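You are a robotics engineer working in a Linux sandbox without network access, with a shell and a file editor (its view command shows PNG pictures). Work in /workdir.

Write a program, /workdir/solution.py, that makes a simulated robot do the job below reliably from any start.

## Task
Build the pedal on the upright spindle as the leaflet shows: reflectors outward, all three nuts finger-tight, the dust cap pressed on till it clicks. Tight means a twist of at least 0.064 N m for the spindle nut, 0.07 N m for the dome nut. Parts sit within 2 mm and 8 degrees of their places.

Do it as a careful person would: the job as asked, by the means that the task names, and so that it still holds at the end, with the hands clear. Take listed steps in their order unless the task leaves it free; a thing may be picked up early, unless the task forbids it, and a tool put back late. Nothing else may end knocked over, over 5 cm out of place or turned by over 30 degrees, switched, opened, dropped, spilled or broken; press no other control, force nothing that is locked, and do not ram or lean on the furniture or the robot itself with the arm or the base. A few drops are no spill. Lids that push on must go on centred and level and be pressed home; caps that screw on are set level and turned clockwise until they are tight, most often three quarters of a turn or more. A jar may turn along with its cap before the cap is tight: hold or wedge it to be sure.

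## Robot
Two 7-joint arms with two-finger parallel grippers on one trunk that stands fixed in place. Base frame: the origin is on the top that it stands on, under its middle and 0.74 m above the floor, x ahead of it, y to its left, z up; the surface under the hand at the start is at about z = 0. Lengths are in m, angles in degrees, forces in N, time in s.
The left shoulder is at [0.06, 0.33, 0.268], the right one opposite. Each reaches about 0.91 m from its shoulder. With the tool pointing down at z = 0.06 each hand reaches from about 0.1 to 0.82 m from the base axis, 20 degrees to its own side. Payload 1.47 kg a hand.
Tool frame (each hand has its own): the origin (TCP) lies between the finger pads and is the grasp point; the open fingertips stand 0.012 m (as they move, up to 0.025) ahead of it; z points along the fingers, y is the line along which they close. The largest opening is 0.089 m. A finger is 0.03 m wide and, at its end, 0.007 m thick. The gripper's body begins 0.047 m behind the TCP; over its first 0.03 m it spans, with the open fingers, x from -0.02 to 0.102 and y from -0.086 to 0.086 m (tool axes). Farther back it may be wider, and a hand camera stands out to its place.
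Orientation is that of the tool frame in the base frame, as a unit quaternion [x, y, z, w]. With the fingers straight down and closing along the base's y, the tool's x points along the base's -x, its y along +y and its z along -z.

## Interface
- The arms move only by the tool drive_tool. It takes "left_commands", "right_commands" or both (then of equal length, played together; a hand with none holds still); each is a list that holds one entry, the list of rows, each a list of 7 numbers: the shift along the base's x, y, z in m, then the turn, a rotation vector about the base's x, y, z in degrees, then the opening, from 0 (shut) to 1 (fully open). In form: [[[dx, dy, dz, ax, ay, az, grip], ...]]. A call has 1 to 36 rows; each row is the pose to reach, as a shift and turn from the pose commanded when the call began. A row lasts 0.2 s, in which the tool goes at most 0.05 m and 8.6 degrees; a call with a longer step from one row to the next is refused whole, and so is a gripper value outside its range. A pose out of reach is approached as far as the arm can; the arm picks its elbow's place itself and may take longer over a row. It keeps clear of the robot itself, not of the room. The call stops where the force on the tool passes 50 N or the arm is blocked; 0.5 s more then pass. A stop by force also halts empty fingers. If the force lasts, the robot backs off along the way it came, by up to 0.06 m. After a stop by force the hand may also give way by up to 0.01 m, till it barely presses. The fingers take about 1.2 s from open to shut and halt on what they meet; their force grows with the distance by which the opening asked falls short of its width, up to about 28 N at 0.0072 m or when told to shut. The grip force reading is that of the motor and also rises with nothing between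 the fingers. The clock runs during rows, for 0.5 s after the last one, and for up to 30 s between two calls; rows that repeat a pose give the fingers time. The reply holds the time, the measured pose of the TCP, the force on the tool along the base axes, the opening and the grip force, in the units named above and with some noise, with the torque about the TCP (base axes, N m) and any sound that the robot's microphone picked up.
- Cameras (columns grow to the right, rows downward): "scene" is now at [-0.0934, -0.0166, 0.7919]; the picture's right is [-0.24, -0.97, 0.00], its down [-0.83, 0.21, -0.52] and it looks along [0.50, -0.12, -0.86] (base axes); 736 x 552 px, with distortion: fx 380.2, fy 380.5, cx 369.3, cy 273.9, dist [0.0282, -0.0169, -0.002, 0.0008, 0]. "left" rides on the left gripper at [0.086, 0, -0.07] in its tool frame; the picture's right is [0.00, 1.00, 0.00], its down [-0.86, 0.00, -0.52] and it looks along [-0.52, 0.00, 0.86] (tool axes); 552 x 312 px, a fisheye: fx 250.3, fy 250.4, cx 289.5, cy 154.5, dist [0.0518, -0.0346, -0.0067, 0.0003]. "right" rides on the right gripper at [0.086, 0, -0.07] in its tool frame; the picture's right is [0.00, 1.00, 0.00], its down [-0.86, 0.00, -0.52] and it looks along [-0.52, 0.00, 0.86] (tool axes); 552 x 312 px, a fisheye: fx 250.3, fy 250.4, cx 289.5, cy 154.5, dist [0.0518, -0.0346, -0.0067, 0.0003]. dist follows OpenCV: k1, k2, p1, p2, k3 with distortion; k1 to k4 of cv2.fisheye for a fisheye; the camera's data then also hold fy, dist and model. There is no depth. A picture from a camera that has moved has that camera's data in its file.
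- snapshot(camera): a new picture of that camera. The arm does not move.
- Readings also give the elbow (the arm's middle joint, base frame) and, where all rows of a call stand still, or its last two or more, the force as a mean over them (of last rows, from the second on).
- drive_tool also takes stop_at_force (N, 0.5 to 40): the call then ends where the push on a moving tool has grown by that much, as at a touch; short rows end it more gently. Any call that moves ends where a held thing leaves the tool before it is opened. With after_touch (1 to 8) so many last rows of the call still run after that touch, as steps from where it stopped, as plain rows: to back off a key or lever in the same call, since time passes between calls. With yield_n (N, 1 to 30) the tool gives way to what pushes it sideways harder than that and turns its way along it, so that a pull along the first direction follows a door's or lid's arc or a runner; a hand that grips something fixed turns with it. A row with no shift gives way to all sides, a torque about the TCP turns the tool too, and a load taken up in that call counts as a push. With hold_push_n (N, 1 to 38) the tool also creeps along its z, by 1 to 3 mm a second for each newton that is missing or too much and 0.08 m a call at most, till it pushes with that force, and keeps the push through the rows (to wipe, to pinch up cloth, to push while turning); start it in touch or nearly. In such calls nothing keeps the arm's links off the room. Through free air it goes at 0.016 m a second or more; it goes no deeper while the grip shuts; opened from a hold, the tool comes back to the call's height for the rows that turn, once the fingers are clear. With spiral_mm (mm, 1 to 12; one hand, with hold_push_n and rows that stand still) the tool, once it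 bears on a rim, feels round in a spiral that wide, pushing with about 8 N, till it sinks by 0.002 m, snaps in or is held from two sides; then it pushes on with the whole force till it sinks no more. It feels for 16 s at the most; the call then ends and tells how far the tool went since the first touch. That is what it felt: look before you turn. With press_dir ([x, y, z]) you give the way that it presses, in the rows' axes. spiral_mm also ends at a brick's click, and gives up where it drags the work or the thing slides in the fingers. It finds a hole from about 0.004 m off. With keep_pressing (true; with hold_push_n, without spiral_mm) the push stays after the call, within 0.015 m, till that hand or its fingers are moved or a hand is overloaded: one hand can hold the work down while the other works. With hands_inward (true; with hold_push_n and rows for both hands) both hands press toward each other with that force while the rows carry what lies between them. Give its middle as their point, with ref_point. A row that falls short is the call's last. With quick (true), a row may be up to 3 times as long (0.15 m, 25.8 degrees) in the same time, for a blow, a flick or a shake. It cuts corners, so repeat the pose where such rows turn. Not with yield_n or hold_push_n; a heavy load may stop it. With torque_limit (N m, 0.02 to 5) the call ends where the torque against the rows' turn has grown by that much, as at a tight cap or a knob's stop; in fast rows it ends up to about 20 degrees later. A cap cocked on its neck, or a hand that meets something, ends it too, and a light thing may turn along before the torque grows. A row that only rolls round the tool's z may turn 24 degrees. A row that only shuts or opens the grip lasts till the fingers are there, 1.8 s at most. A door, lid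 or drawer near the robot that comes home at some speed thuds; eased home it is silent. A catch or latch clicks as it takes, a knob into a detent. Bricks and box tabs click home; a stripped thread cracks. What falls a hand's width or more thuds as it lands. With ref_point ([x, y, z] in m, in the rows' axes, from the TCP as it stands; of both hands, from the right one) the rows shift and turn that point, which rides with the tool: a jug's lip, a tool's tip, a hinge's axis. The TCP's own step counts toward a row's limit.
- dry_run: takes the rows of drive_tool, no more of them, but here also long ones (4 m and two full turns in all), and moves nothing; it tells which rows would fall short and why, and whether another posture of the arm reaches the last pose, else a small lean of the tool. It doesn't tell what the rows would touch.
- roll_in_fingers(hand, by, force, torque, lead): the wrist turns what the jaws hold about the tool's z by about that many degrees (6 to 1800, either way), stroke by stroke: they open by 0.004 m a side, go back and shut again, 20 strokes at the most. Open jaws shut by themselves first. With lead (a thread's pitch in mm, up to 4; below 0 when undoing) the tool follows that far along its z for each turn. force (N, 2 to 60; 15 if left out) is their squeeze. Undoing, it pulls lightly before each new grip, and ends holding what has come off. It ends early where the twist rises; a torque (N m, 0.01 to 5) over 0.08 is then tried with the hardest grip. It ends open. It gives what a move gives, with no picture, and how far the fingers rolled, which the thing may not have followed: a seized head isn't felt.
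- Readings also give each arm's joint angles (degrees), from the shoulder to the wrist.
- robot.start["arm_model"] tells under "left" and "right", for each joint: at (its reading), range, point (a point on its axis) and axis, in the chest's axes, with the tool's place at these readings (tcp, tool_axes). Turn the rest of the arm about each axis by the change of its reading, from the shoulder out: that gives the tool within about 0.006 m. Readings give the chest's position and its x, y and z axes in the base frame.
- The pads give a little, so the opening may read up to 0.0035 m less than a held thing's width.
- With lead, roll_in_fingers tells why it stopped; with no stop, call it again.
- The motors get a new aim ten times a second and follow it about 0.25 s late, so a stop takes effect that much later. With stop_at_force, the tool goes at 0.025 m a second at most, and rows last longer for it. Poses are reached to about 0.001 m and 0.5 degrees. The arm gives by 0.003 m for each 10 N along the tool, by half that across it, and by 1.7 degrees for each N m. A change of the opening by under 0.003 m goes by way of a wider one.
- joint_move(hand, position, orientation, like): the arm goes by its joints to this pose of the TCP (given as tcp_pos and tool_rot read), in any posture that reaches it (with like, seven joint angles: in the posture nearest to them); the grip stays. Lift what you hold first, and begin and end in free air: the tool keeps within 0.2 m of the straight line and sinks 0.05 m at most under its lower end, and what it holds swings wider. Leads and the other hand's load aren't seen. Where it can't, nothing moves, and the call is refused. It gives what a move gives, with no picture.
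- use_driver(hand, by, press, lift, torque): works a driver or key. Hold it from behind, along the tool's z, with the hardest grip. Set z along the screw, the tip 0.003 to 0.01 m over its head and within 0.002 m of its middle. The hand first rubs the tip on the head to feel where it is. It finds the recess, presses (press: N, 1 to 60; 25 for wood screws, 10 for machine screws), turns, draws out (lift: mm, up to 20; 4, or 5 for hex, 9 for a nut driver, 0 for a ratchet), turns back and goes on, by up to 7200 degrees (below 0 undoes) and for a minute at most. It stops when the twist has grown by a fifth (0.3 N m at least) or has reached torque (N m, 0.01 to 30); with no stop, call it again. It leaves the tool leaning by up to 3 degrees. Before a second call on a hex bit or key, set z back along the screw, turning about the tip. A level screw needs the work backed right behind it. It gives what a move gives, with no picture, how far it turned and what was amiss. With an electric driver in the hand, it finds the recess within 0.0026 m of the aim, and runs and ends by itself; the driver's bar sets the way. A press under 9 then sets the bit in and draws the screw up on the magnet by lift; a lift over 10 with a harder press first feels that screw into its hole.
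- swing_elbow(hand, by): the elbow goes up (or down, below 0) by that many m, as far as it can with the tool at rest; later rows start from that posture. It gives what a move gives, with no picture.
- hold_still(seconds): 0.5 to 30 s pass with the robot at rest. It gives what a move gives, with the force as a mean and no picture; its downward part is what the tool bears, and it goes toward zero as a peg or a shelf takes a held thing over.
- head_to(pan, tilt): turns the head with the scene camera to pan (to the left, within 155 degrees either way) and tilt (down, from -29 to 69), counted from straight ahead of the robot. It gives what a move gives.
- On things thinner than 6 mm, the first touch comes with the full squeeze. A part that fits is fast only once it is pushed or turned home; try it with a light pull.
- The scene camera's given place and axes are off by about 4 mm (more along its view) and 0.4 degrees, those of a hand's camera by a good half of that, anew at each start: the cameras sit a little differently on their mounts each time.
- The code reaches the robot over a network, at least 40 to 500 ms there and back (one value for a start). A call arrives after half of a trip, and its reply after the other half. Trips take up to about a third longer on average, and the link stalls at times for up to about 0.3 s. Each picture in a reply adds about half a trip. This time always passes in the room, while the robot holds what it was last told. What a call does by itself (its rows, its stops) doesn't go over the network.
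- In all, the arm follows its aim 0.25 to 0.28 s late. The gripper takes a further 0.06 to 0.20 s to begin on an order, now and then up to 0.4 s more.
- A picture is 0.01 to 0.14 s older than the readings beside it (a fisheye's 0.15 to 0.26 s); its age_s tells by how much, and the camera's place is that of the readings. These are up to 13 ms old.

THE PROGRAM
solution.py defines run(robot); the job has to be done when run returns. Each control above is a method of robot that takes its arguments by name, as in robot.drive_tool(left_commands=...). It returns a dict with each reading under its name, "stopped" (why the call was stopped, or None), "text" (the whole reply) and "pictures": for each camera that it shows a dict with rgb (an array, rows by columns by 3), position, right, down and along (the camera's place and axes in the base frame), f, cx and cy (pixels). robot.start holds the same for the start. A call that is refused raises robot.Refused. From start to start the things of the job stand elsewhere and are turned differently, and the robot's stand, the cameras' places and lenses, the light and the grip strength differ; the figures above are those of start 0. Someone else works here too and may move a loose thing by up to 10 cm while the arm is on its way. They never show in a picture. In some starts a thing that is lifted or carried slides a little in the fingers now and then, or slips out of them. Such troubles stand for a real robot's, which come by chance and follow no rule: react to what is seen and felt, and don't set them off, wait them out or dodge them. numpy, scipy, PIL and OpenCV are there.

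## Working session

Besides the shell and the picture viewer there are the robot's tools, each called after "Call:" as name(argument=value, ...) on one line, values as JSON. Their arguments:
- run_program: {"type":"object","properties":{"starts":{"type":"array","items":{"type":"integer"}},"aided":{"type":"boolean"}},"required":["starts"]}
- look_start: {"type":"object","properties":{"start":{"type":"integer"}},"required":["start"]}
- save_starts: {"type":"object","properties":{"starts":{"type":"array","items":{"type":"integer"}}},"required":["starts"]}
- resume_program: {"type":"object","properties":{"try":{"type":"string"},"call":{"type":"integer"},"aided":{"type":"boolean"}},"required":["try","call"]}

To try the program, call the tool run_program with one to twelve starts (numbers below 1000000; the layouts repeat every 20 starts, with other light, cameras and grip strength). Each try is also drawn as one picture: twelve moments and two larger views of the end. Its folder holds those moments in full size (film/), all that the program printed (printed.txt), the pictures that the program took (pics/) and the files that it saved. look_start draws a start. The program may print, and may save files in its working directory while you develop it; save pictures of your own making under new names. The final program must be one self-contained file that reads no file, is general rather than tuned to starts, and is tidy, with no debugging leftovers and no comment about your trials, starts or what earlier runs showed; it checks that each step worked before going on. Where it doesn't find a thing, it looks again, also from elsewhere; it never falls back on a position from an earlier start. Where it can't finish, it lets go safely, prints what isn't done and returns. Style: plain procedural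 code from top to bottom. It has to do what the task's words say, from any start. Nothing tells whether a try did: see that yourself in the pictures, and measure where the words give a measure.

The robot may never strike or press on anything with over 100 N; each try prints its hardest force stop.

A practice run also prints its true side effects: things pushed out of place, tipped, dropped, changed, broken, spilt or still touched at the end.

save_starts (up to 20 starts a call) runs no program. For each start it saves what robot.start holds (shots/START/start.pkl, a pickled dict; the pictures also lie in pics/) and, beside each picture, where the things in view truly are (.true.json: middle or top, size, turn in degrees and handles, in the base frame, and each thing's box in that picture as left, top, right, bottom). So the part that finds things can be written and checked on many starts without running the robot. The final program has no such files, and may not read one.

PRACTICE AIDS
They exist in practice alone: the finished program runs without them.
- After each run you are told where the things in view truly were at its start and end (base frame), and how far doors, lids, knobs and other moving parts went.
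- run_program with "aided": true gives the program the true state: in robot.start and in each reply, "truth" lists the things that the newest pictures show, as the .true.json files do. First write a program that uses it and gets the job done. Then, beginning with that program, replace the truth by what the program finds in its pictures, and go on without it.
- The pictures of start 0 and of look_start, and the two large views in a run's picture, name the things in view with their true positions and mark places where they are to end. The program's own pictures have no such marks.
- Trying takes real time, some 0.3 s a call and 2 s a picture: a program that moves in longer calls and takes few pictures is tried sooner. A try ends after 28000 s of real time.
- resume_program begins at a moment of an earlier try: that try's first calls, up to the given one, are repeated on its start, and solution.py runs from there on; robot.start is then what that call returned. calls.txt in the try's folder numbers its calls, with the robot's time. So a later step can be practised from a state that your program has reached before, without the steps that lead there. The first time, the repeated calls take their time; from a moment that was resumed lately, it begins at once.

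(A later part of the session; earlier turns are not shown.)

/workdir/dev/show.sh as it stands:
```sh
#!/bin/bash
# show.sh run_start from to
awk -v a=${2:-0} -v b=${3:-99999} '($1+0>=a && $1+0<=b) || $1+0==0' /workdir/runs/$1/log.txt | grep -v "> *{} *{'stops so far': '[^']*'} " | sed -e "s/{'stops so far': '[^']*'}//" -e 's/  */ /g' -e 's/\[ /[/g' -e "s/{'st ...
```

```bash
cd /workdir; dev/show.sh 045_start124 1330 2108 200 | cut -c1-220 | head -150
```

```text
1332.0 close end plate views 122 n 3 [227.2 -340.9 19.3] yaw 93 tilt 0 match 0.92 
1332.0 grip yaw -87 lean 25 point [0. 0. 17.2] roll -85 clear [6, 6]
1334.2 ELBOW [-0.1699, -0.514, 0.2548] [29.6, -96.9, -65.0, 168.0, -42.5, 94.3, -71.4] [0.2274, -0.3484, 0.1419]
1340.8 > swing_elbow {'by': 0.3} z 142.2 side [0.5 0.3] F [-0.5, -0.4, 0.4] T [0.0, -0.02, 0.01] gap 38.0 
1350.0 > f2 row 9 z 38.3 side [0.6 1. ] F [-0.1, 0.0, 1.1] T [-0.01, 0.02, -0.01] gap 38.0 
1352.1 shut gap 29.0 z 39.3 28.1
1355.2 held view 126 0.73 d [-0.1 0. -0.1] rot [-0. -0.2 0.2] foot [227. -341.8 46. ] 
1355.2 picked gap 29.0 lean [-0. -0.] foot [227. -341.8 46. ] 
1360.2 held view 127 0.66 d [0.2 0. 0.1] rot [0. -0. -0.1] foot [346.4 -180.9 153.7] 
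1362.7 held view 128 0.63 d [-0.2 -0.1 -0.2] rot [0. -0.2 -0.1] foot [346.6 -183. 127.6] 
1370.3 in [-0.5 -1.2 -7.6] foot [347.2 -180.6 111.9] 
1372.4 slid foot [347.6 -180.8 108.2] 
1383.6 seat view 129 end plate THERE pedal 90.4 [-0.3 -0.1] match 0.78 tone 1.31 raised -0.5 turned -0.3 off [-0.6 -0.2] 
1383.6 fit_dome_nut
1398.6 > swing_elbow {'by': 0.3} z 145.1 side [0. -0.3] F [-0.3, 1.0, -0.5] T [0.01, 0.04, 0.02] gap 38.0 
1400.6 close dome nut views 131 n 3 [319.9 -122.6 6.5] yaw 30 tilt 0 match 0.89 
1400.6 grip None
1400.6 grip yaw -75 lean -15 point [-7. 0. 18.6] roll -54 clear [3, 6]
1409.9 TROUBLE the dome nut is not where it was
1409.9 PRINT Trying again: the dome nut is not where it was.
1425.7 close dome nut views 135 n 3 [328.8 -124.6 43.5] yaw 22 tilt 27 match 0.56 
1425.7 grip yaw -68 lean -26 point [-8. 0. 21.4] roll -70 clear [3, 6]
1435.3 TROUBLE the dome nut is not where it was
1435.3 PRINT Trying again: the dome nut is not where it was.
1450.4 close dome nut views 139 n 3 [322.3 -144.4 6.5] yaw 35 tilt 0 match 0.78 
1450.4 grip None
1450.4 grip None
1450.4 grip None
1450.4 grip None
1450.4 drag
1450.4 TROUBLE the hand can't get at the dome nut
1450.4 PRINT Trying again: the hand can't get at the dome nut.
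1450.4 free_hand
1461.8 push_down
1471.4 > {'hold_push_n': 3} z 142.0 side [0.8 1.1] F [0.0, 0.9, 3.7] T [0.03, 0.01, 0.0] gap 0.0 
1473.9 pushed -6.4
1473.9 seat view 142 dome nut ABSENT pedal 89.9 [-0.3 -0.1] match 0.00 tone 1.31 raised -6.4 turned 0.0 off [0. 0.] 
1493.2 push_down
1503.7 > {'hold_push_n': 3} z 141.7 side [1.1 0.9] F [-0.6, 0.2, 3.9] T [0.04, 0.01, 0.01] gap 0.0 
1506.2 pushed -6.7
1506.2 seat view 144 dome nut ABSENT pedal 89.9 [-0.4 -0.2] match 0.00 tone 1.31 raised -6.7 turned 0.0 off [0. 0.] 
1506.2 fit_dome_nut
1518.8 close dome nut views 148 n 3 [185.4 -175.2 6.5] yaw -2 tilt 0 match 0.98 
1518.8 grip yaw -92 lean -0 point [-8. 0. 21.4] roll -33 clear [6, 6]
1530.7 shut gap 10.9 z 27.1 28.2
1533.8 held view 152 0.34 d [-0.1 -0. -0.1] rot [-0. 0. 0.] foot [185.7 -176.1 19.7] 
1533.8 picked gap 10.9 lean [0. -0.] foot [185.7 -176.1 19.7] 
1538.3 held view 153 0.33 d [0. -0. -2.4] rot [0. 0.1 -0. ] foot [347.8 -150.4 154.7] 
1540.8 held view 154 0.32 d [0.1 0. 0.1] rot [0. -0. -0.] foot [348.1 -151. 126.3] 
1545.9 > f2.5 row 12 z 143.5 side [-0.4 0.1] F [0.1, -0.3, 0.6] T [0.0, -0.02, -0.01] gap 10.9 foot [349.7 -147.5 118.8] 
1545.9 hangs lower by 1.2
1550.3 > f2.5 row 13 z 140.6 side [-0.2 0.4] F [0.0, 0.3, -0.1] T [-0.02, -0.04, 0.0] gap 10.8 foot [348.1 -150.2 114.7] 
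1550.3 in [0.5 0.8 -2.9] foot [348.1 -150.2 114.7] 
1554.1 > {'torque_limit': 0.12, 'hold_push_n': 2} z 140.2 side [13.7 0.9] F [-0.7, -2.4, 1.2] T [-0.11, 0.07, 0.01] gap 10.8 
1563.2 > {'torque_limit': 0.12, 'hold_push_n': 2} z 140.7 side [14.5 0. ] F [0.8, -0.6, 2.6] T [-0.01, 0.0, 0.0] gap 10.6 
1572.2 > {'torque_limit': 0.12, 'hold_push_n': 2} z 141.5 side [13.5 0.7] F [0.2, -0.6, 2.9] T [0.01, 0.02, 0.03] gap 10.6 
1619.2 stroke 8 F [0.7, -3.1, -0.5] T [-0.01, -0.02, 0.05] gap 10.7 | barrel 
1695.0 stroke 16 F [0.3, -1.4, 0.7] T [-0.01, -0.01, 0.01] gap 11.6 | barrel 
1719.3 > {'torque_limit': 0.12} row 3 (right hand): the torque grew by the amount asked; the commanded pose is now the mea z 137.5 side [2.8 1.7] F [0.0, 0.6, 0.5] T [0.0, 0.05, -0.04] gap 11.2 
1719.3 stroke 19 F [0.0, 0.6, 0.5] T [0.0, 0.05, -0.04] gap 11.2 | barrel 
1723.9 > {'torque_limit': 0.12} row 6 (right hand): the torque grew by the amount asked; the commanded pose is now the mea z 137.6 side [2.7 2. ] F [-1.0, -0.1, 0.6] T [-0.02, 0.02, 0.0] gap 11.4 
1723.9 stroke 20 F [-1.0, -0.1, 0.6] T [-0.02, 0.02, 0.0] gap 11.4 | barrel 
1734.5 push_down
1745.9 > {'hold_push_n': 3} z 147.4 side [0.8 0.2] F [0.4, -0.6, 2.2] T [-0.02, 0.0, -0.02] gap 0.0 
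1748.4 pushed -0.8
1748.4 seat view 155 dome nut THERE pedal 84.6 [-0.2 0.9] match 0.00 tone 1.31 raised -0.8 turned 0.0 off [-0. 0.] 
1748.4 fit_dome_nut
1781.1 close dome nut views 157 n 6 [322.9 -145.9 12.5] yaw 48 tilt 0 match 0.96 
1781.1 grip None
1781.1 grip None
1781.1 grip None
1781.1 grip yaw -12 lean -15 point [-12. 0. 18.6] roll -151 clear [2, 6]
1802.3 > f2 row 9 z 29.3 side [-1.5 -0.2] F [0.2, -0.6, 0.3] T [-0.02, -0.01, 0.01] gap 20.9 
1804.2 > {} row 3 (right hand): the force on the tool passed its limit at 50 N (the readings are from z 32.0 side [-0.3 0.2] F [-1.6, -1.0, 4.6] T [-0.06, 0.01, -0.02] gap 0.0 
1804.2 shut gap 0.0 z 32.0 stopped in row 3 (right hand): the force on the tool passed its limit at 50 N (the readings are from after the stop); the commanded pose is now the measured one 23.1
1806.6 TROUBLE the fingers missed the dome nut
1806.6 PRINT Trying again: the fingers missed the dome nut.
1819.7 close dome nut views 164 n 3 [322.6 -144.8 6.5] yaw -4 tilt 0 match 1.22 
1819.7 grip None
1819.7 grip None
1819.7 grip None
1819.7 grip None
1819.7 drag
1819.7 TROUBLE the hand can't get at the dome nut
1819.7 PRINT Trying again: the hand can't get at the dome nut.
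1819.7 free_hand
1824.5 fit_dome_nut
1856.4 close dome nut views 167 n 6 [322.6 -144.8 6.5] yaw -0 tilt 0 match 1.09 
1856.4 grip None
1856.4 grip None
1856.4 grip None
1856.4 grip None
1856.4 drag
1856.4 TROUBLE the hand can't get at the dome nut
1856.4 PRINT Trying again: the hand can't get at the dome nut.
1856.4 free_hand
1862.1 fit_dome_nut
1893.5 close dome nut views 173 n 6 [322.7 -144.8 6.5] yaw -0 tilt 0 match 1.07 
1893.5 grip None
1893.5 grip None
1893.5 grip None
1893.5 grip None
1893.5 drag
1893.5 TROUBLE the hand can't get at the dome nut
1893.5 PRINT Trying again: the hand can't get at the dome nut.
1893.5 free_hand
1899.4 fit_dome_nut
1930.8 close dome nut views 179 n 6 [322.6 -144.8 6.5] yaw 59 tilt 0 match 1.05 
1930.8 grip None
1930.8 grip None
1930.8 grip None
1930.8 grip None
1930.8 drag
1930.8 TROUBLE the hand can't get at the dome nut
1930.8 PRINT Trying again: the hand can't get at the dome nut.
1930.8 free_hand
1936.7 fit_dome_nut
1968.1 close dome nut views 185 n 6 [322.9 -144.9 6.5] yaw 61 tilt 0 match 1.01 
1968.1 grip None
1968.1 grip None
1968.1 grip None
1968.1 grip None
1968.1 drag
1968.1 TROUBLE the hand can't get at the dome nut
1968.1 PRINT Trying again: the hand can't get at the dome nut.
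1968.1 free_hand
1973.5 fit_dome_nut
1991.8 > swing_elbow {'by': 0.3} z 157.2 side [0. 0.] F [-0.5, 1.0, 0.0] T [-0.01, 0.0, -0.05] gap 66.3 
2010.0 close dome nut views 191 n 6 [323.2 -144.3 6.5] yaw 10 tilt 0 match 0.76 
2010.0 grip None
2010.0 grip None
2010.0 grip None
2010.0 grip None
2010.0 drag
2010.0 TROUBLE the hand can't get at the dome nut
2010.0 PRINT Trying again: the hand can't get at the dome nut.
2010.0 free_hand
2023.0 push_down
2035.2 > {'hold_push_n': 3} z 142.2 side [-0.1 -0.1] F [0.1, -0.7, 2.9] T [-0.03, -0.05, -0.01] gap 0.0 
2037.7 pushed -6.1
2037.7 seat view 197 dome nut ABSENT pedal 84.4 [-0.3 0.5] match 0.00 tone 1.31 raised -6.1 turned 0.0 off [0. 0.] 
2053.3 push_down
2062.4 > {'hold_push_n': 3} z 142.2 side [0.5 0.5] F [-0.6, -1.4, 3.0] T [-0.05, 0.02, 0.01] gap 0.0 
2064.9 pushed -6.1
2064.9 seat view 199 dome nut ABSENT pedal 84.4 [-0.1 0.7] match 0.00 tone 1.31 raised -6.1 turned 0.0 off [0. 0.] 
2064.9 fit_dome_nut
2095.5 close dome nut views 203 n 6 [322.4 -145.6 6.5] yaw -5 tilt 0 match 1.11 
2095.5 grip None
2095.5 grip None
2095.5 grip None
```

```bash
cd /workdir; cat src/f_hand.py
```

```text
# ---------------------------------------------------------------- picking up and putting down

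FINGER_ROOM = 9.0


def grips_for(part, holds, heights=None):
    """The grips that the holds allow, raised where the fingertips would meet the ground or the map of heights."""
    ground = part.pose @ inverse(part.rest.pose)
    floor = min(ground[2, 3], BOARD_TOP)
    for way in holds:
        tip = tip_length(way.width)
        for yaw, lean, offset in product(way.yaws, way.leans, way.offsets):
            pose = ground @ turn(z=yaw) @ hand_pose([way.ahead, 0, way.height], 0, lean) @ shift(-offset, 0, way.depth - tip)
            if heights is None:
                short = max(0.0, floor + 0.8 - apply(pose, [(-16, 0, tip), (16, 0, tip)])[:, 2].min())
            else:
                points = apply(pose, hand_points(round(way.width + FINGER_ROOM)))
                short = max(0.0, np.max(heights[cells(points)] + 0.8 - points[:, 2]))
            if short < way.give:
                yield SimpleNamespace(pose=shift(z=short) @ pose, width=way.width, opening=way.opening, tip=way.tip,
                                      on_ground=short > 0 or way.opening > 0,
                                      point=np.array([offset, 0, tip - way.depth]), then=[],
                                      cost=abs(lean - way.leans[0]) * way.fuss + abs(offset - way.offsets[0]) / 30
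                                      + 10 * abs(pose[2, 1]) + short / way.depth + 8 * (way.opening > 0))


def safest(maps, options, opening, least):
    """Of the options, each with a pose, a cost and the poses that follow, the best one that is clear and within reach."""
    ranked = []
    for option in options:
        known, unknown = clearances(maps, apply(option.pose, load_points(opening(option))))
        if known >= least and unknown >= least - 1 and max(map(overfold, [option.pose, *option.then])) < 25:
            cost = option.cost + wrist_cost(option.pose) + sum(map(limit_cost, option.then)) - known - 0.7 * unknown
            ranked.append((cost, len(ranked), option))
    refused, everything = [], obstacles()
    for _, _, option in sorted(ranked):
        poses = [option.pose, *option.then]
        if len(refused) < 20 and not any(is_alike(pose, other) for pose in poses for other in refused):
            beyond = next((pose for pose in poses if not proven_route(everything, pose)), None)
            if beyond is None:
                return option
            refused.append(beyond)
    return None


def best_grip(part, holds, least, failed, place=None):
    """The safest grip that hasn't failed; given a place, only one with which the part can be brought there."""
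    maps = obstacles(without=part)
    options = [grip for grip in grips_for(part, holds, maps[0][0] if least == 1 else None)
               if not any(is_alike(grip.pose, pose) for pose in failed)]
    if place is not None and part.rest is part.kind.rests[0]:
        for grip in options:
            grip.then = [place @ inverse(part.pose) @ grip.pose]
    return safest(maps, options, lambda grip: grip.width + FINGER_ROOM, least)


def roomy_grips(maps, part, pose, holds):
    """The hand's poses for grips that would have ample room if the part lay at the pose."""
    for grip in grips_for(SimpleNamespace(pose=pose, rest=part.rest), holds):
        if min(clearances(maps, apply(grip.pose, hand_points(round(grip.width + FINGER_ROOM))))) > 2:
            yield grip.pose


def has_holder(part):
    return any(owner is part for *_, owner in room.holders)


def forget(part):
    room.parts = [other for other in room.parts if other is not part]


def level_finds(views, rough):
    """The best fit near a rough find for each way to rest on level ground, the best first."""
    sort, angle = rough.kind, bearing((rough.pose @ inverse(rough.rest.pose))[:3, 0])
    finds = [examine(views, sort, way, middle_of(rough)[:2], angle, 4, range(-18, 19, 9)) for way in sort.rests]
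    return sorted(finds, key=lambda seen: -seen.match * (1.1 if seen.rest is sort.rests[0] else 1))


def look_closely(part):
    """Measures how the part rests from near views; returns the views, or None if it isn't there any more."""
    middle = middle_of(part)
    top = apply(part.pose, part.kind.shape.corners)[:, 2].max()
    views = []
    for height in (60, 25):
        views += views_of(np.array([*middle[:2], top - 1]), 3, height)
        best, *others = level_finds(views, part)
        if best.match < 0.4 or all(other.match < 0.8 * best.match for other in others):
            break
    under, known = cells(apply(best.pose, part.kind.shape.corners)), obstacles(without=part)[0]
    on_uneven_ground = known[3][under].max() > known[0][under].min() + 2
    on_holder = best.pose[2, 3] > 15 + best.rest.pose[2, 3] and best.match > SURE
    if not on_holder and (on_uneven_ground or best.match < (0.9 if size_of(part.kind) > 50 else 0.55)):
        for free in examine_freely(views, part.kind, middle[:2], [part]):
            best = max([best, free, level_finds(views, free)[0]], key=lambda seen: seen.match)
    if best.match < 0.55:
        room.mistakes.append(part)
        return None
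    if part.kind.shape is DUST_CAP:
        turn_cap_if_reversed(views, best, part.pose)
    part.rest, part.pose, part.match = best.rest, best.pose, best.match
    room.clutter = np.where(widened(heights_of([(part.kind.shape, part.pose)]), 10) > 0, np.float32(0), room.clutter)
    return views


def pick(part, grip, views):
    """Takes the part and lifts it clear."""
    set_opening(grip.width + FINGER_ROOM)
    travel(hover(obstacles(), grip.pose, arm.opening))
    view = look()
    seen = refit(views + [view], part.kind.shape, part.pose, reaches=(2.5, 1.5, 1.2),
                 lean=2 if part.rest is KINDS["reflector"].rests[0] else 0.01)
    in_sight = nearest_views([view], middle_of(part), 1)
    if in_sight and edge_match(in_sight, part.kind.shape, seen)[0] < 0.25 * part.kind.usual_match:
        raise Trouble(f"the {part.kind.name} is not where it was")
    goal, part.pose = (seen @ inverse(part.pose) if part.rest.period else shift(*(seen - part.pose)[:3, 3])) @ grip.pose, seen
    go(shift(z=arm.aim[2, 3] - goal[2, 3]) @ goal)
    if feel_down(arm.aim[2, 3] - goal[2, 3] - 2.5, 5, 5):
        rise(40)
        raise Trouble(f"a finger met something beside the {part.kind.name}")
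    settle(shift(z=1.5 * grip.on_ground) @ goal, grip.point, 0.6)
    on_ground = grip.on_ground and feel_down(5, 2, 0.5)
    closing = shift(z=0.5 * (on_ground and not grip.opening)) @ arm.aim
    empty = drive([closing] * 4, [arm.opening] + [grip.opening] * 3)
    if empty or not max(grip.width - 4, grip.opening + 0.8) < gap() < grip.width + 2.5:
        set_opening(grip.width + FINGER_ROOM)
        rise(40)
        raise Trouble(f"the fingers missed the {part.kind.name}")
    drift = inverse(measured()) @ goal
    along, _, down = apply(drift, grip.point) - grip.point
    pitch = turn_between(np.eye(4), drift)[1]
    part.in_hand = shift(along, 0, down) @ about(grip.point, turn(y=pitch)) @ inverse(goal) @ part.pose
    part.grip, part.gap, arm.held = grip, gap(), part
    forget(part)
    rise(12, 4)
    go(hover(obstacles(), arm.aim, gap()))
    see_held(look())


def see_held(view):
    """Measures how the held part sits in the fingers; a large change is put down to a slide along them."""
    part = arm.held
    shape, point = part.kind.shape, part.grip.point

    def fitted(held, spreads):
        pose = fit([view], shape, lambda x, y, z, *spin: view.tool @ shift(x, y, z) @ about(point, turn(*spin)) @ held,
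                   spreads, (2.5, 1.5, 1.2))
        return edge_match([view], shape, pose)[0], pose

    match, pose = fitted(part.in_hand, [0.15, 0.15, 0.15, 0.2, 0.3, 0.5])
    pitches = np.arange(-15, 16, 1.5) if height_of(part.kind) > 30 else [0]
    tilted = [view.tool @ about(point, turn(y=pitch)) @ part.in_hand for pitch in pitches]
    rough = best_match([view], shape, tilted, -np.outer(np.arange(-2, min(22, height_of(part.kind) + 1), 0.5), UP))[1]
    slid_match, slid = fitted(inverse(view.tool) @ rough, [0.5, 0.3, 1, 0.3, 1, 0.5])
    if slid_match > 1.2 * match + 0.05:
        match, pose = slid_match, slid
    if match > 0.15:
        part.in_hand = inverse(view.tool) @ pose
    return match


def let_go():
    arm.held = None
    set_opening(gap() + FINGER_ROOM)


def free_spots(maps):
    """Spots of bare table with much room round them, well within reach and away from the spindle."""
    room_round = ndimage.distance_transform_edt(np.maximum(maps[0][0], maps[1][0]) < 1) * MAP_STEP
    spots = plane(MAP_LOW, MAP_HIGH, MAP_STEP, 0)
    reach = np.linalg.norm(spots - arm.base, axis=-1)
    fair = ((reach > 190) & (reach < 520) & (spots[..., 0] > 130) & (spots[..., 0] < 480) & (spots[..., 1] > -560)
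            & (spots[..., 1] < 90) & (np.linalg.norm(spots - room.stand[:3, 3], axis=-1) > 100))
    return [(size, spots[tuple(cell)]) for size, cell, _ in peaks([np.minimum(room_round, 90) * fair], 15, 12, 14)]


def free_ledges():
    """Like free_spots, the tops of the empty reflector holders, where the fingers can reach down beside a flat part.

    They are measured anew, since their board may have slid.
    """
    holders = [(shape, pose) for shape, pose, _ in room.holders if shape is HOLDERS["reflector"]
               and not is_taken(pose[:3, 3] + LEDGE_TOP * UP, room.parts)]
    if holders:
        views = views_of(np.mean([pose[:3, 3] for _, pose in holders], 0) + LEDGE_TOP * UP, 3, 70)
        match, moved = best_match(views, joined(holders), [np.eye(4)], level_moves(24, 1.5))
        for shape, pose in holders if match > 0.12 else ():
            pose[:] = refit(views, shape, best_match(views, shape, [moved @ pose], level_moves(4, 1))[1])
    return [(0, pose[:3, 3] + LEDGE_TOP * UP) for _, pose in holders]


def put_down(tip=0.0):
    """Sets the held part on a free spot as it lay, or stood up by changing the hand's lean by tip.

    Where it can, it chooses a spot and turn at which the part can be gripped properly.
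    """
    part = arm.held
    ledges = free_ledges() if part.rest.holder == LEDGE_TOP else []
    maps, middle = obstacles(), apply(part.in_hand, part.kind.shape.corners.mean(0))
    options = []
    for (size, spot), yaw in product(free_spots(maps) + ledges, range(0, 360, 30)):
        pose = turn(z=yaw) @ part.rest.pose @ inverse(part.in_hand) @ turn(y=tip)
        lowest = apply(pose, load_points(gap()))[:, 2].min()
        pose = shift(*(spot - apply(pose, middle))[:2], spot[2] + 4 - lowest) @ pose
        resting = shift(z=-4) @ pose @ part.in_hand
        then = [] if tip else list(islice(roomy_grips(maps, part, resting, part.rest.holds), 1))
        overhang = np.mean(maps[0][0][cells(apply(resting, [(0, -9, 30), (0, 9, 30)]))] < spot[2])
        if then or not spot[2]:
            options.append(SimpleNamespace(pose=pose, ground=spot[2], then=then, cost=5 * overhang - size / 20))
    place = (safest(maps, [option for option in options if option.then], lambda option: gap() + FINGER_ROOM, 2)
             or safest(maps, [option for option in options if not option.then], lambda option: gap() + FINGER_ROOM, 1))
    if place is None:
        raise Trouble("there is no free spot on the table")
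    travel(hover(maps, place.pose, gap()))
    see_held(look())
    lowest = apply(arm.aim, load_points(gap()))[:, 2].min()
    if not feel_down(lowest - place.ground - 4, 4, 3):
        feel_down(4.3 if place.ground else 10, 2.5, 0.6)
    part.pose = measured() @ part.in_hand
    let_go()
    room.parts.append(part)
    go(hover(obstacles(), arm.aim, arm.opening), 15)
    if tip and part.rest.pose is CAP_UPSIDE_DOWN:
        part.rest = part.kind.rests[1]
        part.pose = shift(*middle_of(part)[:2]) @ turn(z=bearing(part.pose[:3, 2])) @ part.rest.pose
    elif tip:
        part.rest, part.pose = part.kind.rests[0], shift(*part.pose[:2, 3]) @ turn(z=bearing(part.pose[:3, 1]) - 90)


def touches_on(maps, part):
    """The clear poses in which the shut fingertips rest on a part, each with a cost."""
    ground, tops = part.pose @ inverse(part.rest.pose), widened(heights_of([(part.kind.shape, part.pose)]), 4)
    length = part.rest.footprint[0]
    for ahead, yaw, lean in product((0, -0.35, 0.35) if length > 50 else (0,), range(0, 360, 20), (0, 20, 40, 60)):
        spot = apply(ground, [ahead * length, 0, part.rest.height])
        pose = hand_pose([*spot[:2], tops[cells(spot)] + 1], yaw, lean) @ shift(15 * (lean > 0), 0, -tip_length(0))
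        if min(clearances(maps, apply(pose, hand_points(0)))):
            yield lean / 12 + 3 * abs(ahead), pose


def drag(part):
    """Presses the shut fingertips on a part that can't be gripped, and draws it toward where it can."""
    maps = obstacles(without=part)
    outline = apply(part.rest.pose, part.kind.shape.edges[:, 0])
    underside = apply(part.pose @ inverse(part.rest.pose), outline * [0.55, 0.55, 0] + 2 * UP)
    touches, options = list(touches_on(maps, part)), []
    for angle, length in product(ALL_ROUND, (20, 45, 80)):
        moves = [shift(*heading(angle) * reach) for reach in range(length, 0, -5)]
        way = np.vstack([apply(move, underside) for move in moves])
        blocked = np.mean(way[:, 2] < maps[0][0][cells(way)])
        if blocked < 0.2:
            grips = roomy_grips(maps, part, moves[0] @ part.pose, part.rest.spare_holds + part.rest.holds)
            cost = (length / 30 if next(grips, None) is not None else 12 - length / 30) + 8 * (blocked > 0) + 60 * blocked
            for effort, pose in touches:
                least = min(min(clearances(maps, apply(move @ pose, hand_points(0)))) for move in moves[::4])
                options += [SimpleNamespace(pose=pose, then=[moves[0] @ pose], move=moves[0],
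                                            cost=cost + effort - least)] * (least > 0)
    best = safest(maps, options, lambda option: 0, 1)
    if best is None:
        raise Trouble(f"the hand can't get at the {part.kind.name}")
    set_opening(0)
    travel(hover(obstacles(), best.pose, 0))
    feel_down(arm.aim[2, 3] - best.pose[2, 3] + np.ptp(outline[:, 2]) + 5, 3, 1.5)
    start = measured()
    drive([arm.aim] * 3 + between(arm.aim, best.move @ arm.aim, 3), hold_push_n=3, press_dir=[0, 0, -1])
    part.pose = shift(*(measured() - start)[:2, 3]) @ part.pose
    ease_off(max(10.0, lift_needed(obstacles(), arm.aim, 0)))
    set_opening(FULL_OPENING)


def choose_grip(part, wanted, failed, offset, place):
    """A grip or None, and whether it is one for fitting the part; the others stand it up or move it to a free spot."""
    holds = [way for way in part.rest.holds if wanted or way.tip]
    if offset and part.rest is part.kind.rests[0]:
        holds = [SimpleNamespace(**{**vars(way), "offsets": (offset,)}) for way in holds]
    for least in (2, 1):
        grip = best_grip(part, holds, least, failed, place)
        if grip:
            return grip, not grip.tip
        grip = best_grip(part, part.rest.spare_holds, least, failed)
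        if grip:
            return grip, False
    return None, False


def confirm(part):
    """Looks closely at a part, and for it again if it has gone; returns it and the near views."""
    for _ in range(4):
        views = look_closely(part)
        if views:
            return part, views
        forget(part)
        part = search(part.kind, middle_of(part))
    raise Missing(f"no {part.kind.name} was found")


def handle(part, wanted, offset=0, place=None):
    """Brings a part into the hand, ready for fitting, if it is wanted, or else onto a free spot."""
    failed = []
    for _ in range(10):
        part, views = confirm(part)
        if not wanted and not is_in_the_way(part):
            return part
        grip, ready = choose_grip(part, wanted, failed, offset, place)
        if grip is None:
            drag(part)
            continue
        try:
            pick(part, grip, views)
        except Dropped:
            raise
        except Trouble as why:
            print(f"Trying again: {why}.")
            failed.append(grip.pose)
            continue
        if ready:
            return part
        put_down(grip.tip)
        failed = []
    raise Trouble(f"the {part.kind.name} could not be picked up")


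def fetch(sort, offset=0, place=None):
    part = max((part for part in room.parts if part.kind is sort), default=None,
               key=lambda part: min(part.match, SURE) + 0.3 * has_holder(part))
    return handle(part or search(sort, None), True, offset, place)


def free_hand():
    """After a trouble: lifts the hand clear, and sets down what it holds."""
    try:
        if arm.held is None:
            let_go()
        go(hover(obstacles(), arm.aim, gap()), 5, stop_at_force=15)
        if arm.held:
            put_down()
    except Trouble:
        let_go()
        ease_off(max(5.0, lift_needed(obstacles(), arm.aim, arm.opening)))


def persist(action, *arguments):
    """The action's result; it is begun anew if it runs into trouble."""
    for _ in range(2):
        try:
            return action(*arguments)
        except Trouble as why:
            print(f"Trying again: {why}.")
            free_hand()
    return action(*arguments)


def is_in_the_way(part):
    """Whether the part lies where the pedal or the hand at work on it would meet it or shut it in."""
    corners = apply(part.pose, part.kind.shape.corners) - room.stand[:3, 3]
    reach = 40 if part.kind.shape is BARREL else 62 if corners[:, 2].max() > 30 else 52
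    return np.hypot(corners[:, 0], corners[:, 1]).min() < reach and not has_holder(part)


def clear_round_spindle():
    for part in list(filter(is_in_the_way, room.parts)):
        handle(part, False)
```

```bash
cd /workdir; cat src/e_room.py; ls runs/045_start124 | head -30; ls runs/045_start124 | wc -l
```

```text
# ---------------------------------------------------------------- what is in the way

MAP_LOW, MAP_HIGH = np.array([-100, -900]), np.array([800, 500])
MAP_SIZE = ((MAP_HIGH - MAP_LOW) / MAP_STEP).astype(int)
MARGINS = (0, 2, 4, 6, 10, 14)


def cells(points):
    """The height maps' cells under the points, as an index."""
    return tuple(np.round((points[..., :2] - MAP_LOW) / MAP_STEP).astype(int).clip(0, MAP_SIZE - 1).T)


def widened(heights, margin):
    size = 2 * int(margin / MAP_STEP) + 1
    return cv2.dilate(heights, cv2.getStructuringElement(cv2.MORPH_ELLIPSE, (size, size)))


def known_things(without=None):
    return ([(STAND, room.stand)] + [(LEAFLET, pose) for pose in room.leaflets] + built_things()
            + [(shape, pose) for shape, pose, owner in room.holders if owner is not without]
            + [(part.kind.shape, part.pose) for part in room.parts if part is not without])


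def heights_of(things):
    """A map of how high the things stand over each cell."""
    heights = np.zeros(MAP_SIZE, np.float32)
    for shape, pose in things:
        rows, columns = cells(apply(pose, shape.corners))
        low, high = np.array([rows.min(), columns.min()]).clip(1) - 1, np.minimum([rows.max() + 2, columns.max() + 2], MAP_SIZE)
        spots = plane(MAP_LOW + low * MAP_STEP, MAP_LOW + high * MAP_STEP, MAP_STEP, 0)
        window = heights[low[0]:high[0], low[1]:high[1]]
        for planes in solids_at(shape, pose):
            slope = np.where(np.abs(planes[:, 2]) < 1e-6, 1e-6, planes[:, 2])
            crossing = -(spots @ planes[:, :3].T + planes[:, 3] - np.hypot(planes[:, 0], planes[:, 1])) / slope
            top, bottom = crossing[..., slope > 0].min(-1), crossing[..., slope < 0].max(-1)
            np.maximum(window, np.where(top >= bottom, top, 0), out=window)
    return heights


def map_boards(views):
    """The boards are of a warmer wood than the table. Other kits' are thicker, and the wide ones hold tall, thin things."""
    colour, _ = colour_map(views, MAP_LOW, MAP_HIGH, BOARD_TOP - 1)
    warm = cv2.morphologyEx(np.uint8(colour[..., 1] > 0.12), cv2.MORPH_OPEN, np.ones((7, 7), np.uint8))
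    heights = np.zeros(MAP_SIZE, np.float32)
    for outline in cv2.findContours(warm, cv2.RETR_EXTERNAL, cv2.CHAIN_APPROX_SIMPLE)[0]:
        board = cv2.fillConvexPoly(np.zeros_like(warm), cv2.convexHull(outline), 1)
        inside = cv2.distanceTransform(board, cv2.DIST_L2, 3) * MAP_STEP
        if any(board[cells(pose[:3, 3])] for _, pose, _ in room.holders):
            np.maximum(heights, BOARD_TOP * board, out=heights)
        elif inside.max() > 15:
            np.maximum(heights, np.minimum(25 * board + 4 * inside * (inside.max() > 62), 130), out=heights)
    return heights


def map_clutter(views):
    """How high unknown things may stand: up to where no view sees the wood through them, with little overhang."""
    evidence = []
    for view in views:
        known = np.zeros(view.open_sight.shape, np.uint8)
        for shape, pose in known_things():
            pixels = project(view, apply(pose, shape.edges[:, 0]))
            if sample(view.open_sight, pixels).any():
                cv2.fillConvexPoly(known, cv2.convexHull(np.round(pixels).astype(np.int32)), 1)
        telling = view.open_sight * (1 - cv2.dilate(known, np.ones((5, 5), np.uint8)))
        evidence.append(np.stack([telling, telling * ~is_wood(view.colour)], -1))
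    spots = np.float32(plane(MAP_LOW, MAP_HIGH, 2 * MAP_STEP, 0))
    heights = np.zeros(spots.shape[:2], np.float32)
    maybe = footing = np.ones(heights.shape, bool)
    for z in range(4, 200, 8):
        points = spots[maybe] + np.float32(UP * z)
        telling, against = sum(sample(image, project(view, points)) for view, image in zip(views, evidence)).T
        heights[maybe] = np.where((telling > 1.5) & (against > 0.85 * telling), z + 6, heights[maybe])
        if z == 28:
            footing = widened(heights, 8) > 0
        if z >= 28:
            maybe = footing & (widened(heights, 4) > z - 30)
    return np.kron(heights, np.ones((2, 2), np.float32))


def load_points(opening):
    """Points all over the hand and what it holds, in the tool frame."""
    points = hand_points(round(opening))
    if arm.held:
        points = np.vstack([points, apply(arm.held.in_hand, arm.held.kind.shape.edges[:, 0])])
    return points


def obstacles(without=None):
    """Height maps of the known and of the unknown things, widened by each of the margins."""
    known = np.maximum(room.boards, heights_of(known_things(without)))
    return [[widened(heights, margin) for margin in MARGINS] for heights in (known, room.clutter)]


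def clearances(maps, points):
    """By how many of the margins the points clear the known and the unknown things; 0 where they meet them."""
    under = cells(points)
    return [sum(bool(np.all(points[:, 2] > heights[under] + 0.4)) for heights in stack) for stack in maps]


def lift_needed(maps, pose, opening):
    points = apply(pose, load_points(opening))
    under = cells(points)
    lift = max(0.0, np.max(np.maximum(maps[0][-1][under], maps[1][-1][under]) + (20 if arm.held else 12) - points[:, 2]))
    while overfold(shift(z=lift) @ pose) > 12:
        lift += 3
    return lift


def hover(maps, pose, opening):
    """The pose, raised till the hand and the elbow are well clear of everything."""
    return shift(z=lift_needed(maps, pose, opening)) @ pose


def route(maps, goal, other_way=False, straighten=False):
    """Up, across at a height that clears everything, and down to the goal; a load rises only as its way asks.

    The hand may straighten for the way across.
    """
    height = (min if arm.held else max)(arm.aim[2, 3], goal[2, 3])
    start, end = (shift(z=height - pose[2, 3]) @ pose for pose in (arm.aim, goal))
    first, last = (hand_pose(pose[:3, 3], hand_yaw(pose)) if straighten else pose for pose in (start, end))
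    across = way_across(first, last, other_way)
    across = [start] + (through(start, [first, *across, end]) if straighten else across)
    needs = [lift_needed(maps, pose, grip_gap()) for pose in across]
    lifts = np.maximum.accumulate(ndimage.maximum_filter1d(needs, 5 if arm.held else 2 * len(needs)))
    return through(arm.aim, [shift(z=lift) @ pose for lift, pose in zip(lifts, across)] + [goal])


def grip_gap():
    return gap() if arm.held else arm.opening


def route_choices(goal):
    """The kinds of route worth trying; there are several near the wrist's limits or where the hand leans far."""
    near_limit = abs(wrist_roll_at(goal)) > 125
    leaning = max(abs(hand_lean(pose)) for pose in (arm.aim, goal)) > 25
    return list(product(range(1 + near_limit), range(1 + leaning)))


def proven_route(maps, goal):
    """A route to the goal that the arm can follow, or None."""
    for choice in route_choices(goal):
        poses = route(maps, goal, *choice)
        some = poses[::-int(np.ceil(len(poses) / MAX_ROWS))][::-1]
        reply = ask("dry_run", right_commands=[rows_for(arm.aim, some, [arm.opening] * len(some))])
        if "right hand would fall short" not in reply:
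            return poses
    return None


def follow(poses):
    """Drives along a route, and tidies the posture before the hand sinks; returns why it stopped, or None."""
    sinks = 1 + max(range(len(poses)), key=lambda k: (round(poses[k][2, 3]), k))
    stop = drive(poses[:sinks])
    if not stop:
        tidy_posture()
    return stop or drive(poses[sinks:])


def travel(goal):
    maps = obstacles()
    doubtful = len(route_choices(goal)) > 1
    stop = follow(doubtful and proven_route(maps, goal) or route(maps, goal))
    if stop == FELL_SHORT:
        tidy_posture()
        stop = follow(proven_route(maps, goal) or route(maps, goal))
    if stop:
        raise Trouble(stop)


def is_alike(pose, other):
    return np.linalg.norm(pose[:3, 3] - other[:3, 3]) < 16 and np.linalg.norm(turn_between(pose, other)) < 10


def limit_cost(pose):
    """Grows near the ends of the wrist's range, and where the arm would have to fold up against its own base."""
    from_base = np.hypot(*(apply(pose, [-22, 0, -150]) - arm.base)[:2])
    return (max(0.0, abs(wrist_roll_at(pose)) - 150) / 6 + max(0.0, 180 - 0.18 * pose[2, 3] - from_base) / 3
            + overfold(pose) / 5)


def wrist_cost(pose):
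    """Grows with the wrist's way to the pose, and steeply near the ends of its range."""
    return abs(wrist_roll_at(pose) - arm.reading["right_joint angles"][6]) / 180 + limit_cost(pose)


# ---------------------------------------------------------------- looking round

SURVEY = [(400, -150, -15), (400, 50, 0), (220, 50, 0), (230, -130, 0), (240, -150, 180), (240, 50, 180), (420, 50, 180),
          (420, -150, 180), (420, -350, 180), (280, -340, 180), (250, -550, 180), (420, -550, 180), (400, -350, 30),
          (400, -550, 10), (230, -550, 0)]
SECOND_SURVEY = [(330, -450, 90), (480, -250, 90), (330, -250, -90), (480, -50, -90), (330, -50, 90), (180, -50, -90),
                 (330, 130, -90), (480, 130, 0), (180, -480, 90), (480, -450, -90)]
SEARCH_LOW, SEARCH_HIGH = np.array([-30, -700]), np.array([600, 220])
KIT_REACH = 370.0


def views_from_above(places):
    """Views from a height that clears everything on the table."""
    views = []
    for x, y, yaw in places:
        rise(max(0.0, FREE_HEIGHT - arm.aim[2, 3]))
        drive(way_across(arm.aim, hand_pose([x, y, FREE_HEIGHT], yaw)))
        views.append(look())
    return views


def views_round_stand():
    """Near views from all sides, with the hand leaning to and fro."""
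    views = []
    first = bearing(room.stand[:3, 3] - arm.base) + 30
    for k in range(6):
        yaw = first + 60 * k
        point = room.stand[:3, 3] + UP * (175, 210)[k % 2] + heading(yaw + 90) * (30, -30, 0)[k % 3]
        lean = (-12, 18)[k % 2]
        with suppress(Trouble):
            travel(hover(obstacles(), hand_pose(point + heading(yaw) * 1.5 * lean, yaw, lean), arm.opening))
        views.append(look())
    return views


def survey():
    """Finds the stand, calibrates the camera on it, and maps the parts and all else on the table."""
    room.boards = room.clutter = np.zeros(MAP_SIZE, np.float32)
    views = views_from_above(SURVEY)
    learn_table_colour(views)
    room.first_views = list(views)
    room.stand = find_stand(views, SEARCH_LOW, SEARCH_HIGH)
    if room.stand is None:
        views += views_from_above(SECOND_SURVEY)
        room.stand = find_stand(views, SEARCH_LOW, SEARCH_HIGH)
    if room.stand is None:
        raise Missing("the stand with the spindle was not found")
    room.leaflets = find_leaflets(views, np.array([100, -1100]), np.array([800, 700]))
    views += views_round_stand()
    room.pedal = room.stand = calibrate(views, room.stand)
    find_parts(views, SEARCH_LOW, SEARCH_HIGH, KINDS.values())
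    for part in room.parts:
        if part.rest.holder and abs(part.pose[2, 3] - part.rest.holder) < 1:
            room.holders.append((HOLDERS.get(part.kind.name, PEG), shift(z=-part.pose[2, 3]) @ part.pose, part))
    room.boards, room.clutter = map_boards(views), map_clutter(views)
    for view in room.first_views:
        del view.light, view.grain


def views_of(point, count, height):
    """Views of a point from several sides, with the hand at least that height over it."""
    maps = obstacles()
    hiding = [planes for shape, pose in known_things() if distance_to(solids_at(shape, pose), np.array([point]))[0] > 4
              for planes in solids_at(shape, pose)]
    options = []
    for yaw, (back, lean) in product(range(0, 360, 20), ((0, 0), (35, 0), (-30, 15), (40, -15))):
        pose = hover(maps, hand_pose(point + UP * height - heading(yaw) * back, yaw, lean), grip_gap())
        load = solids_at(arm.held.kind.shape, pose @ arm.held.in_hand) if arm.held else []
        hidden = hidden_by(hiding + load, np.array([point]), apply(pose, [86, 0, -70]))[0]
        options.append(((pose[2, 3] - point[2]) / 50 + 4 * hidden + abs(back) / 70, pose))
    views = []
    for _ in range(count + 14):
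        if len(views) == count or not options:
            break
        pose = options.pop(int(np.argmin([cost + wrist_cost(pose) for cost, pose in options])))[1]
        if proven_route(maps, pose):
            travel(pose)
            views.append(look())
        near = 55 if views and is_alike(views[-1].tool, pose) else 5
        options = [(cost + (abs(wrap(hand_yaw(other) - hand_yaw(pose))) < near) * (5 if near > 5 else 0.5), other)
                   for cost, other in options]
    if not views:
        straighten_up()
        raise Trouble("the hand finds no place to look from")
    return views


def round_stand(reach):
    """Marks the spots of the searched area within that reach of the spindle."""
    return np.linalg.norm(plane(SEARCH_LOW, SEARCH_HIGH, MAP_STEP, 0) - room.stand[:3, 3], axis=-1) < reach


def is_still_there(part, views, changed):
    """Whether the views show the part where it was; less is asked where nothing seems to have changed."""
    middle = middle_of(part)
    cell = ((middle[:2] - SEARCH_LOW) / MAP_STEP).astype(int).clip(0, np.array(changed.shape) - 1)
    match = match_of(nearest_views(views, middle, 7), part.kind, part.pose)
    return match > (0.6 if changed[tuple(cell)] else 0.3) * min(part.match, 1)


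def take_stock():
    """Finds the loose parts anew after they may have moved, first of all where something has changed."""
    set_opening(FULL_OPENING)
    views = views_from_above(SURVEY)
    changed = changes_between(views, room.first_views, SEARCH_LOW, SEARCH_HIGH)
    room.parts = [part for part in room.parts if is_still_there(part, views, changed)]
    for within in (changed, round_stand(KIT_REACH)):
        find_parts(views, SEARCH_LOW, SEARCH_HIGH, KINDS.values(), within)
    clutter, in_pedals_shade = map_clutter(views), widened(heights_of([(STAND, room.stand)]), 50) > 0
    room.clutter = np.where(in_pedals_shade, np.minimum(clutter, room.clutter), clutter)


def search(sort, around):
    """Looks for a missing part near a place, then over the whole table from two sets of places; returns it."""
    before = list(room.parts)
    for attempt in range(around is None, 3):
        if attempt == 0:
            find_parts(views_of(np.array([*around[:2], 10.0]), 5, 190), around[:2] - 150, around[:2] + 150, [sort])
        elif attempt == 1:
            take_stock()
        else:
            find_parts(views_from_above(SECOND_SURVEY), SEARCH_LOW, SEARCH_HIGH, [sort], round_stand(KIT_REACH + 100))
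        for part in room.parts:
            if part.kind is sort and not any(part is old for old in before):
                return part
    raise Missing(f"no {sort.name} was found")


def is_on_table(sort, least=0.0):
    """Whether all parts of that sort that aren't built lie on the table, each with at least that match."""
    if count_missing(sort):
        take_stock()
        for part in [part for part in room.parts if part.kind is sort and part.match < SURE]:
            if not look_closely(part):
                forget(part)
    return not count_missing(sort) and all(part.match >= least for part in room.parts if part.kind is sort)
calls.txt
film
film.png
log.txt
maps021.pkl
pics
printed.txt
solution.py
view000.pkl
view001.pkl
view002.pkl
view003.pkl
view004.pkl
view005.pkl
view006.pkl
view007.pkl
view008.pkl
view009.pkl
view010.pkl
view011.pkl
view012.pkl
view013.pkl
view014.pkl
view015.pkl
view016.pkl
view017.pkl
view018.pkl
view019.pkl
view020.pkl
view021.pkl
217
```

```bash
cd /workdir; export OMP_NUM_THREADS=1 OPENBLAS_NUM_THREADS=1; cat dev/lib.py | head -90; cat dev/cv.py; dev/show.sh 045_start124 0 140 160 | head -50
```

```text
import glob,pickle,sys,os,time
from PIL import Image
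from scipy.optimize import least_squares
exec(''.join(open(f).read() for f in sorted(glob.glob('/workdir/src/*.py'))))
def save(name,im,sc=1):
    im=np.clip(im,0,255).astype('uint8')
    if sc!=1: im=cv2.resize(im,None,fx=sc,fy=sc,interpolation=cv2.INTER_CUBIC if sc>1 else cv2.INTER_AREA)
    Image.fromarray(im).save('/workdir/pics/'+name+'.png')
def tile(ims,cols):
    ims=[np.repeat(i[...,None],3,2) if i.ndim==2 else i for i in ims]
    h=max(i.shape[0] for i in ims);w=max(i.shape[1] for i in ims)
    ims=[np.pad(i,((0,h-i.shape[0]+2),(0,w-i.shape[1]+2),(0,0))) for i in ims]
    while len(ims)%cols: ims.append(ims[0]*0)
    return np.vstack([np.hstack(ims[i:i+cols]) for i in range(0,len(ims),cols)])
import json
def dataset(s,n=None):
    d=pickle.load(open(glob.glob(f'/workdir/runs/01[56]_start{s}/survey.pkl')[0],'rb'))
    camera.table_colour=None; camera.mount=np.eye(4); camera.offset=np.zeros(3)
    if 'arm' in globals(): arm.base=np.array([60.,-330,0])
    V=[make_view(*o) for o in d['pics'][:n]]
    learn_table_colour(V[:15])
    for v in V[15:]: develop(v)
    T={}
    for c in('scene','left','right'):
        for t in json.load(open(f'/workdir/shots/{s}/pics/000_{c}.true.json'))['things']: T[(t['name'],tuple(np.round(t['centre'],2)))]=t
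    for t in d['truth']: T[(t['name'],tuple(np.round(t['centre'],2)))]=t
    return V,list(T.values())
def overlay(v,things,centre,w=60,px=300,blockers=()):
    """upright crop round centre (w mm wide) with the shapes' edges"""
    c=eye(v); d=np.array(centre,float)-c; D=np.linalg.norm(d); d/=D
    r=np.cross(d,[0,0,1]); r/=np.linalg.norm(r); u=np.cross(r,d)
    s=np.linspace(-w/2,w/2,px)
    im=sample(np.float32(v.rgb),project(v,np.array(centre)+s[None,:,None]*r-s[:,None,None]*u),cv2.INTER_CUBIC)
    im=np.ascontiguousarray(((im.clip(0,255)/255.)**0.7*255).astype('uint8'))
    for shape,pose in things:
        n,_,_,o=seen_edges(v,shape,pose,blockers)
        q=apply(pose,shape.edges[n,0])-c; q=q*(D/(q@d))[:,None]
        for a,b,oo in zip((q@r/w+.5)*(px-1),(.5-q@u/w)*(px-1),o): cv2.circle(im,(int(a*16),int(b*16)),13,(255,0,0) if oo else (0,255,0),-1,cv2.LINE_AA,4)
    return im.astype(float)
def rv(P): return Rotation.from_matrix(P[:3,:3]).as_rotvec(degrees=True)
def subshape(shape,test):
    return SimpleNamespace(edges=shape.edges[test(*shape.edges[:,0].T)],solids=shape.solids)
def dims(V,shape,P,test,c=(0,0,0),iso=False,usez=True,reaches=(2.5,2,1.5,1.2),blockers=()):
    sub=subshape(shape,test); out=[0]
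    ext=np.ptp(sub.edges[:,0],axis=0)
    def placed(a,b,z):
        if iso: b=a*ext[1]/ext[0]
        out[0]=(ext[0]+a,ext[1]+b,z*usez)
        return P@shift(*c)@shift(z=z*usez)@np.diag([1+a/ext[0],1+b/ext[1],1,1])@shift(*-np.array(c))
    fit(V,sub,placed,[9,9,9],reaches,blockers); return out[0]
def mkpart(d):
    k=KINDS[d['kind']]; return SimpleNamespace(**{'match':1,**d,'kind':k,'rest':k.rests[d['rest']]})
def loadview(run,n):
    d=pickle.load(open(glob.glob(f'/workdir/runs/{run}/view{n:03d}.pkl')[0],'rb'))
    camera.mount,camera.table_colour,arm.level=d['mount'],d['table'],d['level']; camera.offset=d.get('offset',np.zeros(3))+UP*d['level']; arm.base=np.array([60.,-330,0])
    room.stand,room.pedal,room.leaflets=d['stand'],d['pedal'],d['leaflets']
    room.parts=[mkpart(p) for p in d['parts']]; room.built=[mkpart(p) for p in d['built']]; arm.held=mkpart(d['held']) if d['held'] else None
    v=make_view(d['pic'],d['tool'],d['gap']); v.d=d
    return v
np.set_printoptions(linewidth=220,suppress=True,precision=2)
def loadstate(run,n):
    global proven_route
    v=loadview(run,n); arm.aim=v.tool; arm.opening=v.opening
    f=[f for f in sorted(glob.glob(f'/workdir/runs/{run}/maps*.pkl')) if int(f[-7:-4])<=n][-1]
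    room.boards,room.clutter=pickle.load(open(f,'rb'))
    room.holders=[]
    for peg,p in v.d.get('holders',[]):
        own=[q for q in room.parts if np.linalg.norm(q.pose[:2,3]-p[:2,3])<3]
        room.holders.append((holder_shape(peg,p),p,own[0] if own else 0))
    arm.reading={'right_tcp_pos':v.tool[:3,3]/1000,'right_tool_rot':Rotation.from_matrix(v.tool[:3,:3]).as_quat(),'right_joint angles':[0]*7,'right_opening':v.opening/1000}
    proven_route=lambda *a:True
    return v
def nearpart(x,y): return min(room.parts,key=lambda p:np.linalg.norm(middle_of(p)[:2]-(x,y)))
def showmaps(p,r=60):
    m=obstacles(p); c=cells(middle_of(p)); sl=np.s_[c[0]-r:c[0]+r,c[1]-r:c[1]+r]
    return [cv2.resize(np.sqrt(h[sl][::-1,::-1])*22,(360,360),interpolation=0) for h in (m[0][0],m[1][0])]
def loadlayout(s):
    global proven_route
    d=pickle.load(open(f'/workdir/data/state{s}.pkl','rb'))
    room.parts=[mkpart(p) for p in d['parts']]; room.built=[]; room.boards,room.clutter=d['boards'],d['clutter']; room.stand=room.pedal=d['stand']; room.leaflets=d['leaflets']
    room.holders=[]; arm.base=np.array([60.,-330,0]); arm.held=None
    for peg,p in d['holders']:
        own=[q for q in room.parts if np.linalg.norm(q.pose[:2,3]-p[:2,3])<3]
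        room.holders.append((holder_shape(peg,p),p,own[0] if own else 0))
    T=hand_pose([350,-300,300],0); arm.aim=T; arm.opening=89
    arm.reading={'right_tcp_pos':T[:3,3]/1000,'right_tool_rot':Rotation.from_matrix(T[:3,:3]).as_quat(),'right_joint angles':[0,0,0,0,0,0,-175+wrap(bearing(T[:3,3]-arm.base))*0],'right_opening':0.089}
    proven_route=lambda *a:True

def holder_shape(peg,p):
    if isinstance(peg,str): return HOLDERS.get(peg,PEG)
# cv.py cols run:n:x,y,z[:w] ...
exec(open('/workdir/dev/lib.py').read())
ims=[]
for a in sys.argv[2:]:
    r,ns,c,*w=a.split(':')
    for n in ns.split(','):
        v=loadview(r,int(n)); ims.append(overlay(v,[],eval(c),float(w[0]) if w else 160,int(os.environ.get("PX",280))))
save('pv',tile(ims,int(sys.argv[1])))
 2.8 survey
 85.0 > swing_elbow {'by': 0.3} z 299.7 side [0.4 -0.1] F [0.1, 0.3, 0.7] T [0.01, -0.03, -0.01] gap 88.9 
 109.4 mount [1.1 -1.2 0.9] offset [-0.7 -0.5 0.4] stand [347.9 -179.9 0. ] yaw 0.0 leaflets 3 real 113 cpu 17
 109.4 end plate 227 -340 1.02 ; barrel 420 -196 1.13 ; tread 251 -179 0.97 ; tread 470 -416 0.93 ; dust cap 172 -103 1.09 ; reflector 283 -369 1.01 ; reflector
 109.4 clear_round_spindle
 109.4 fit_large_bearing
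```

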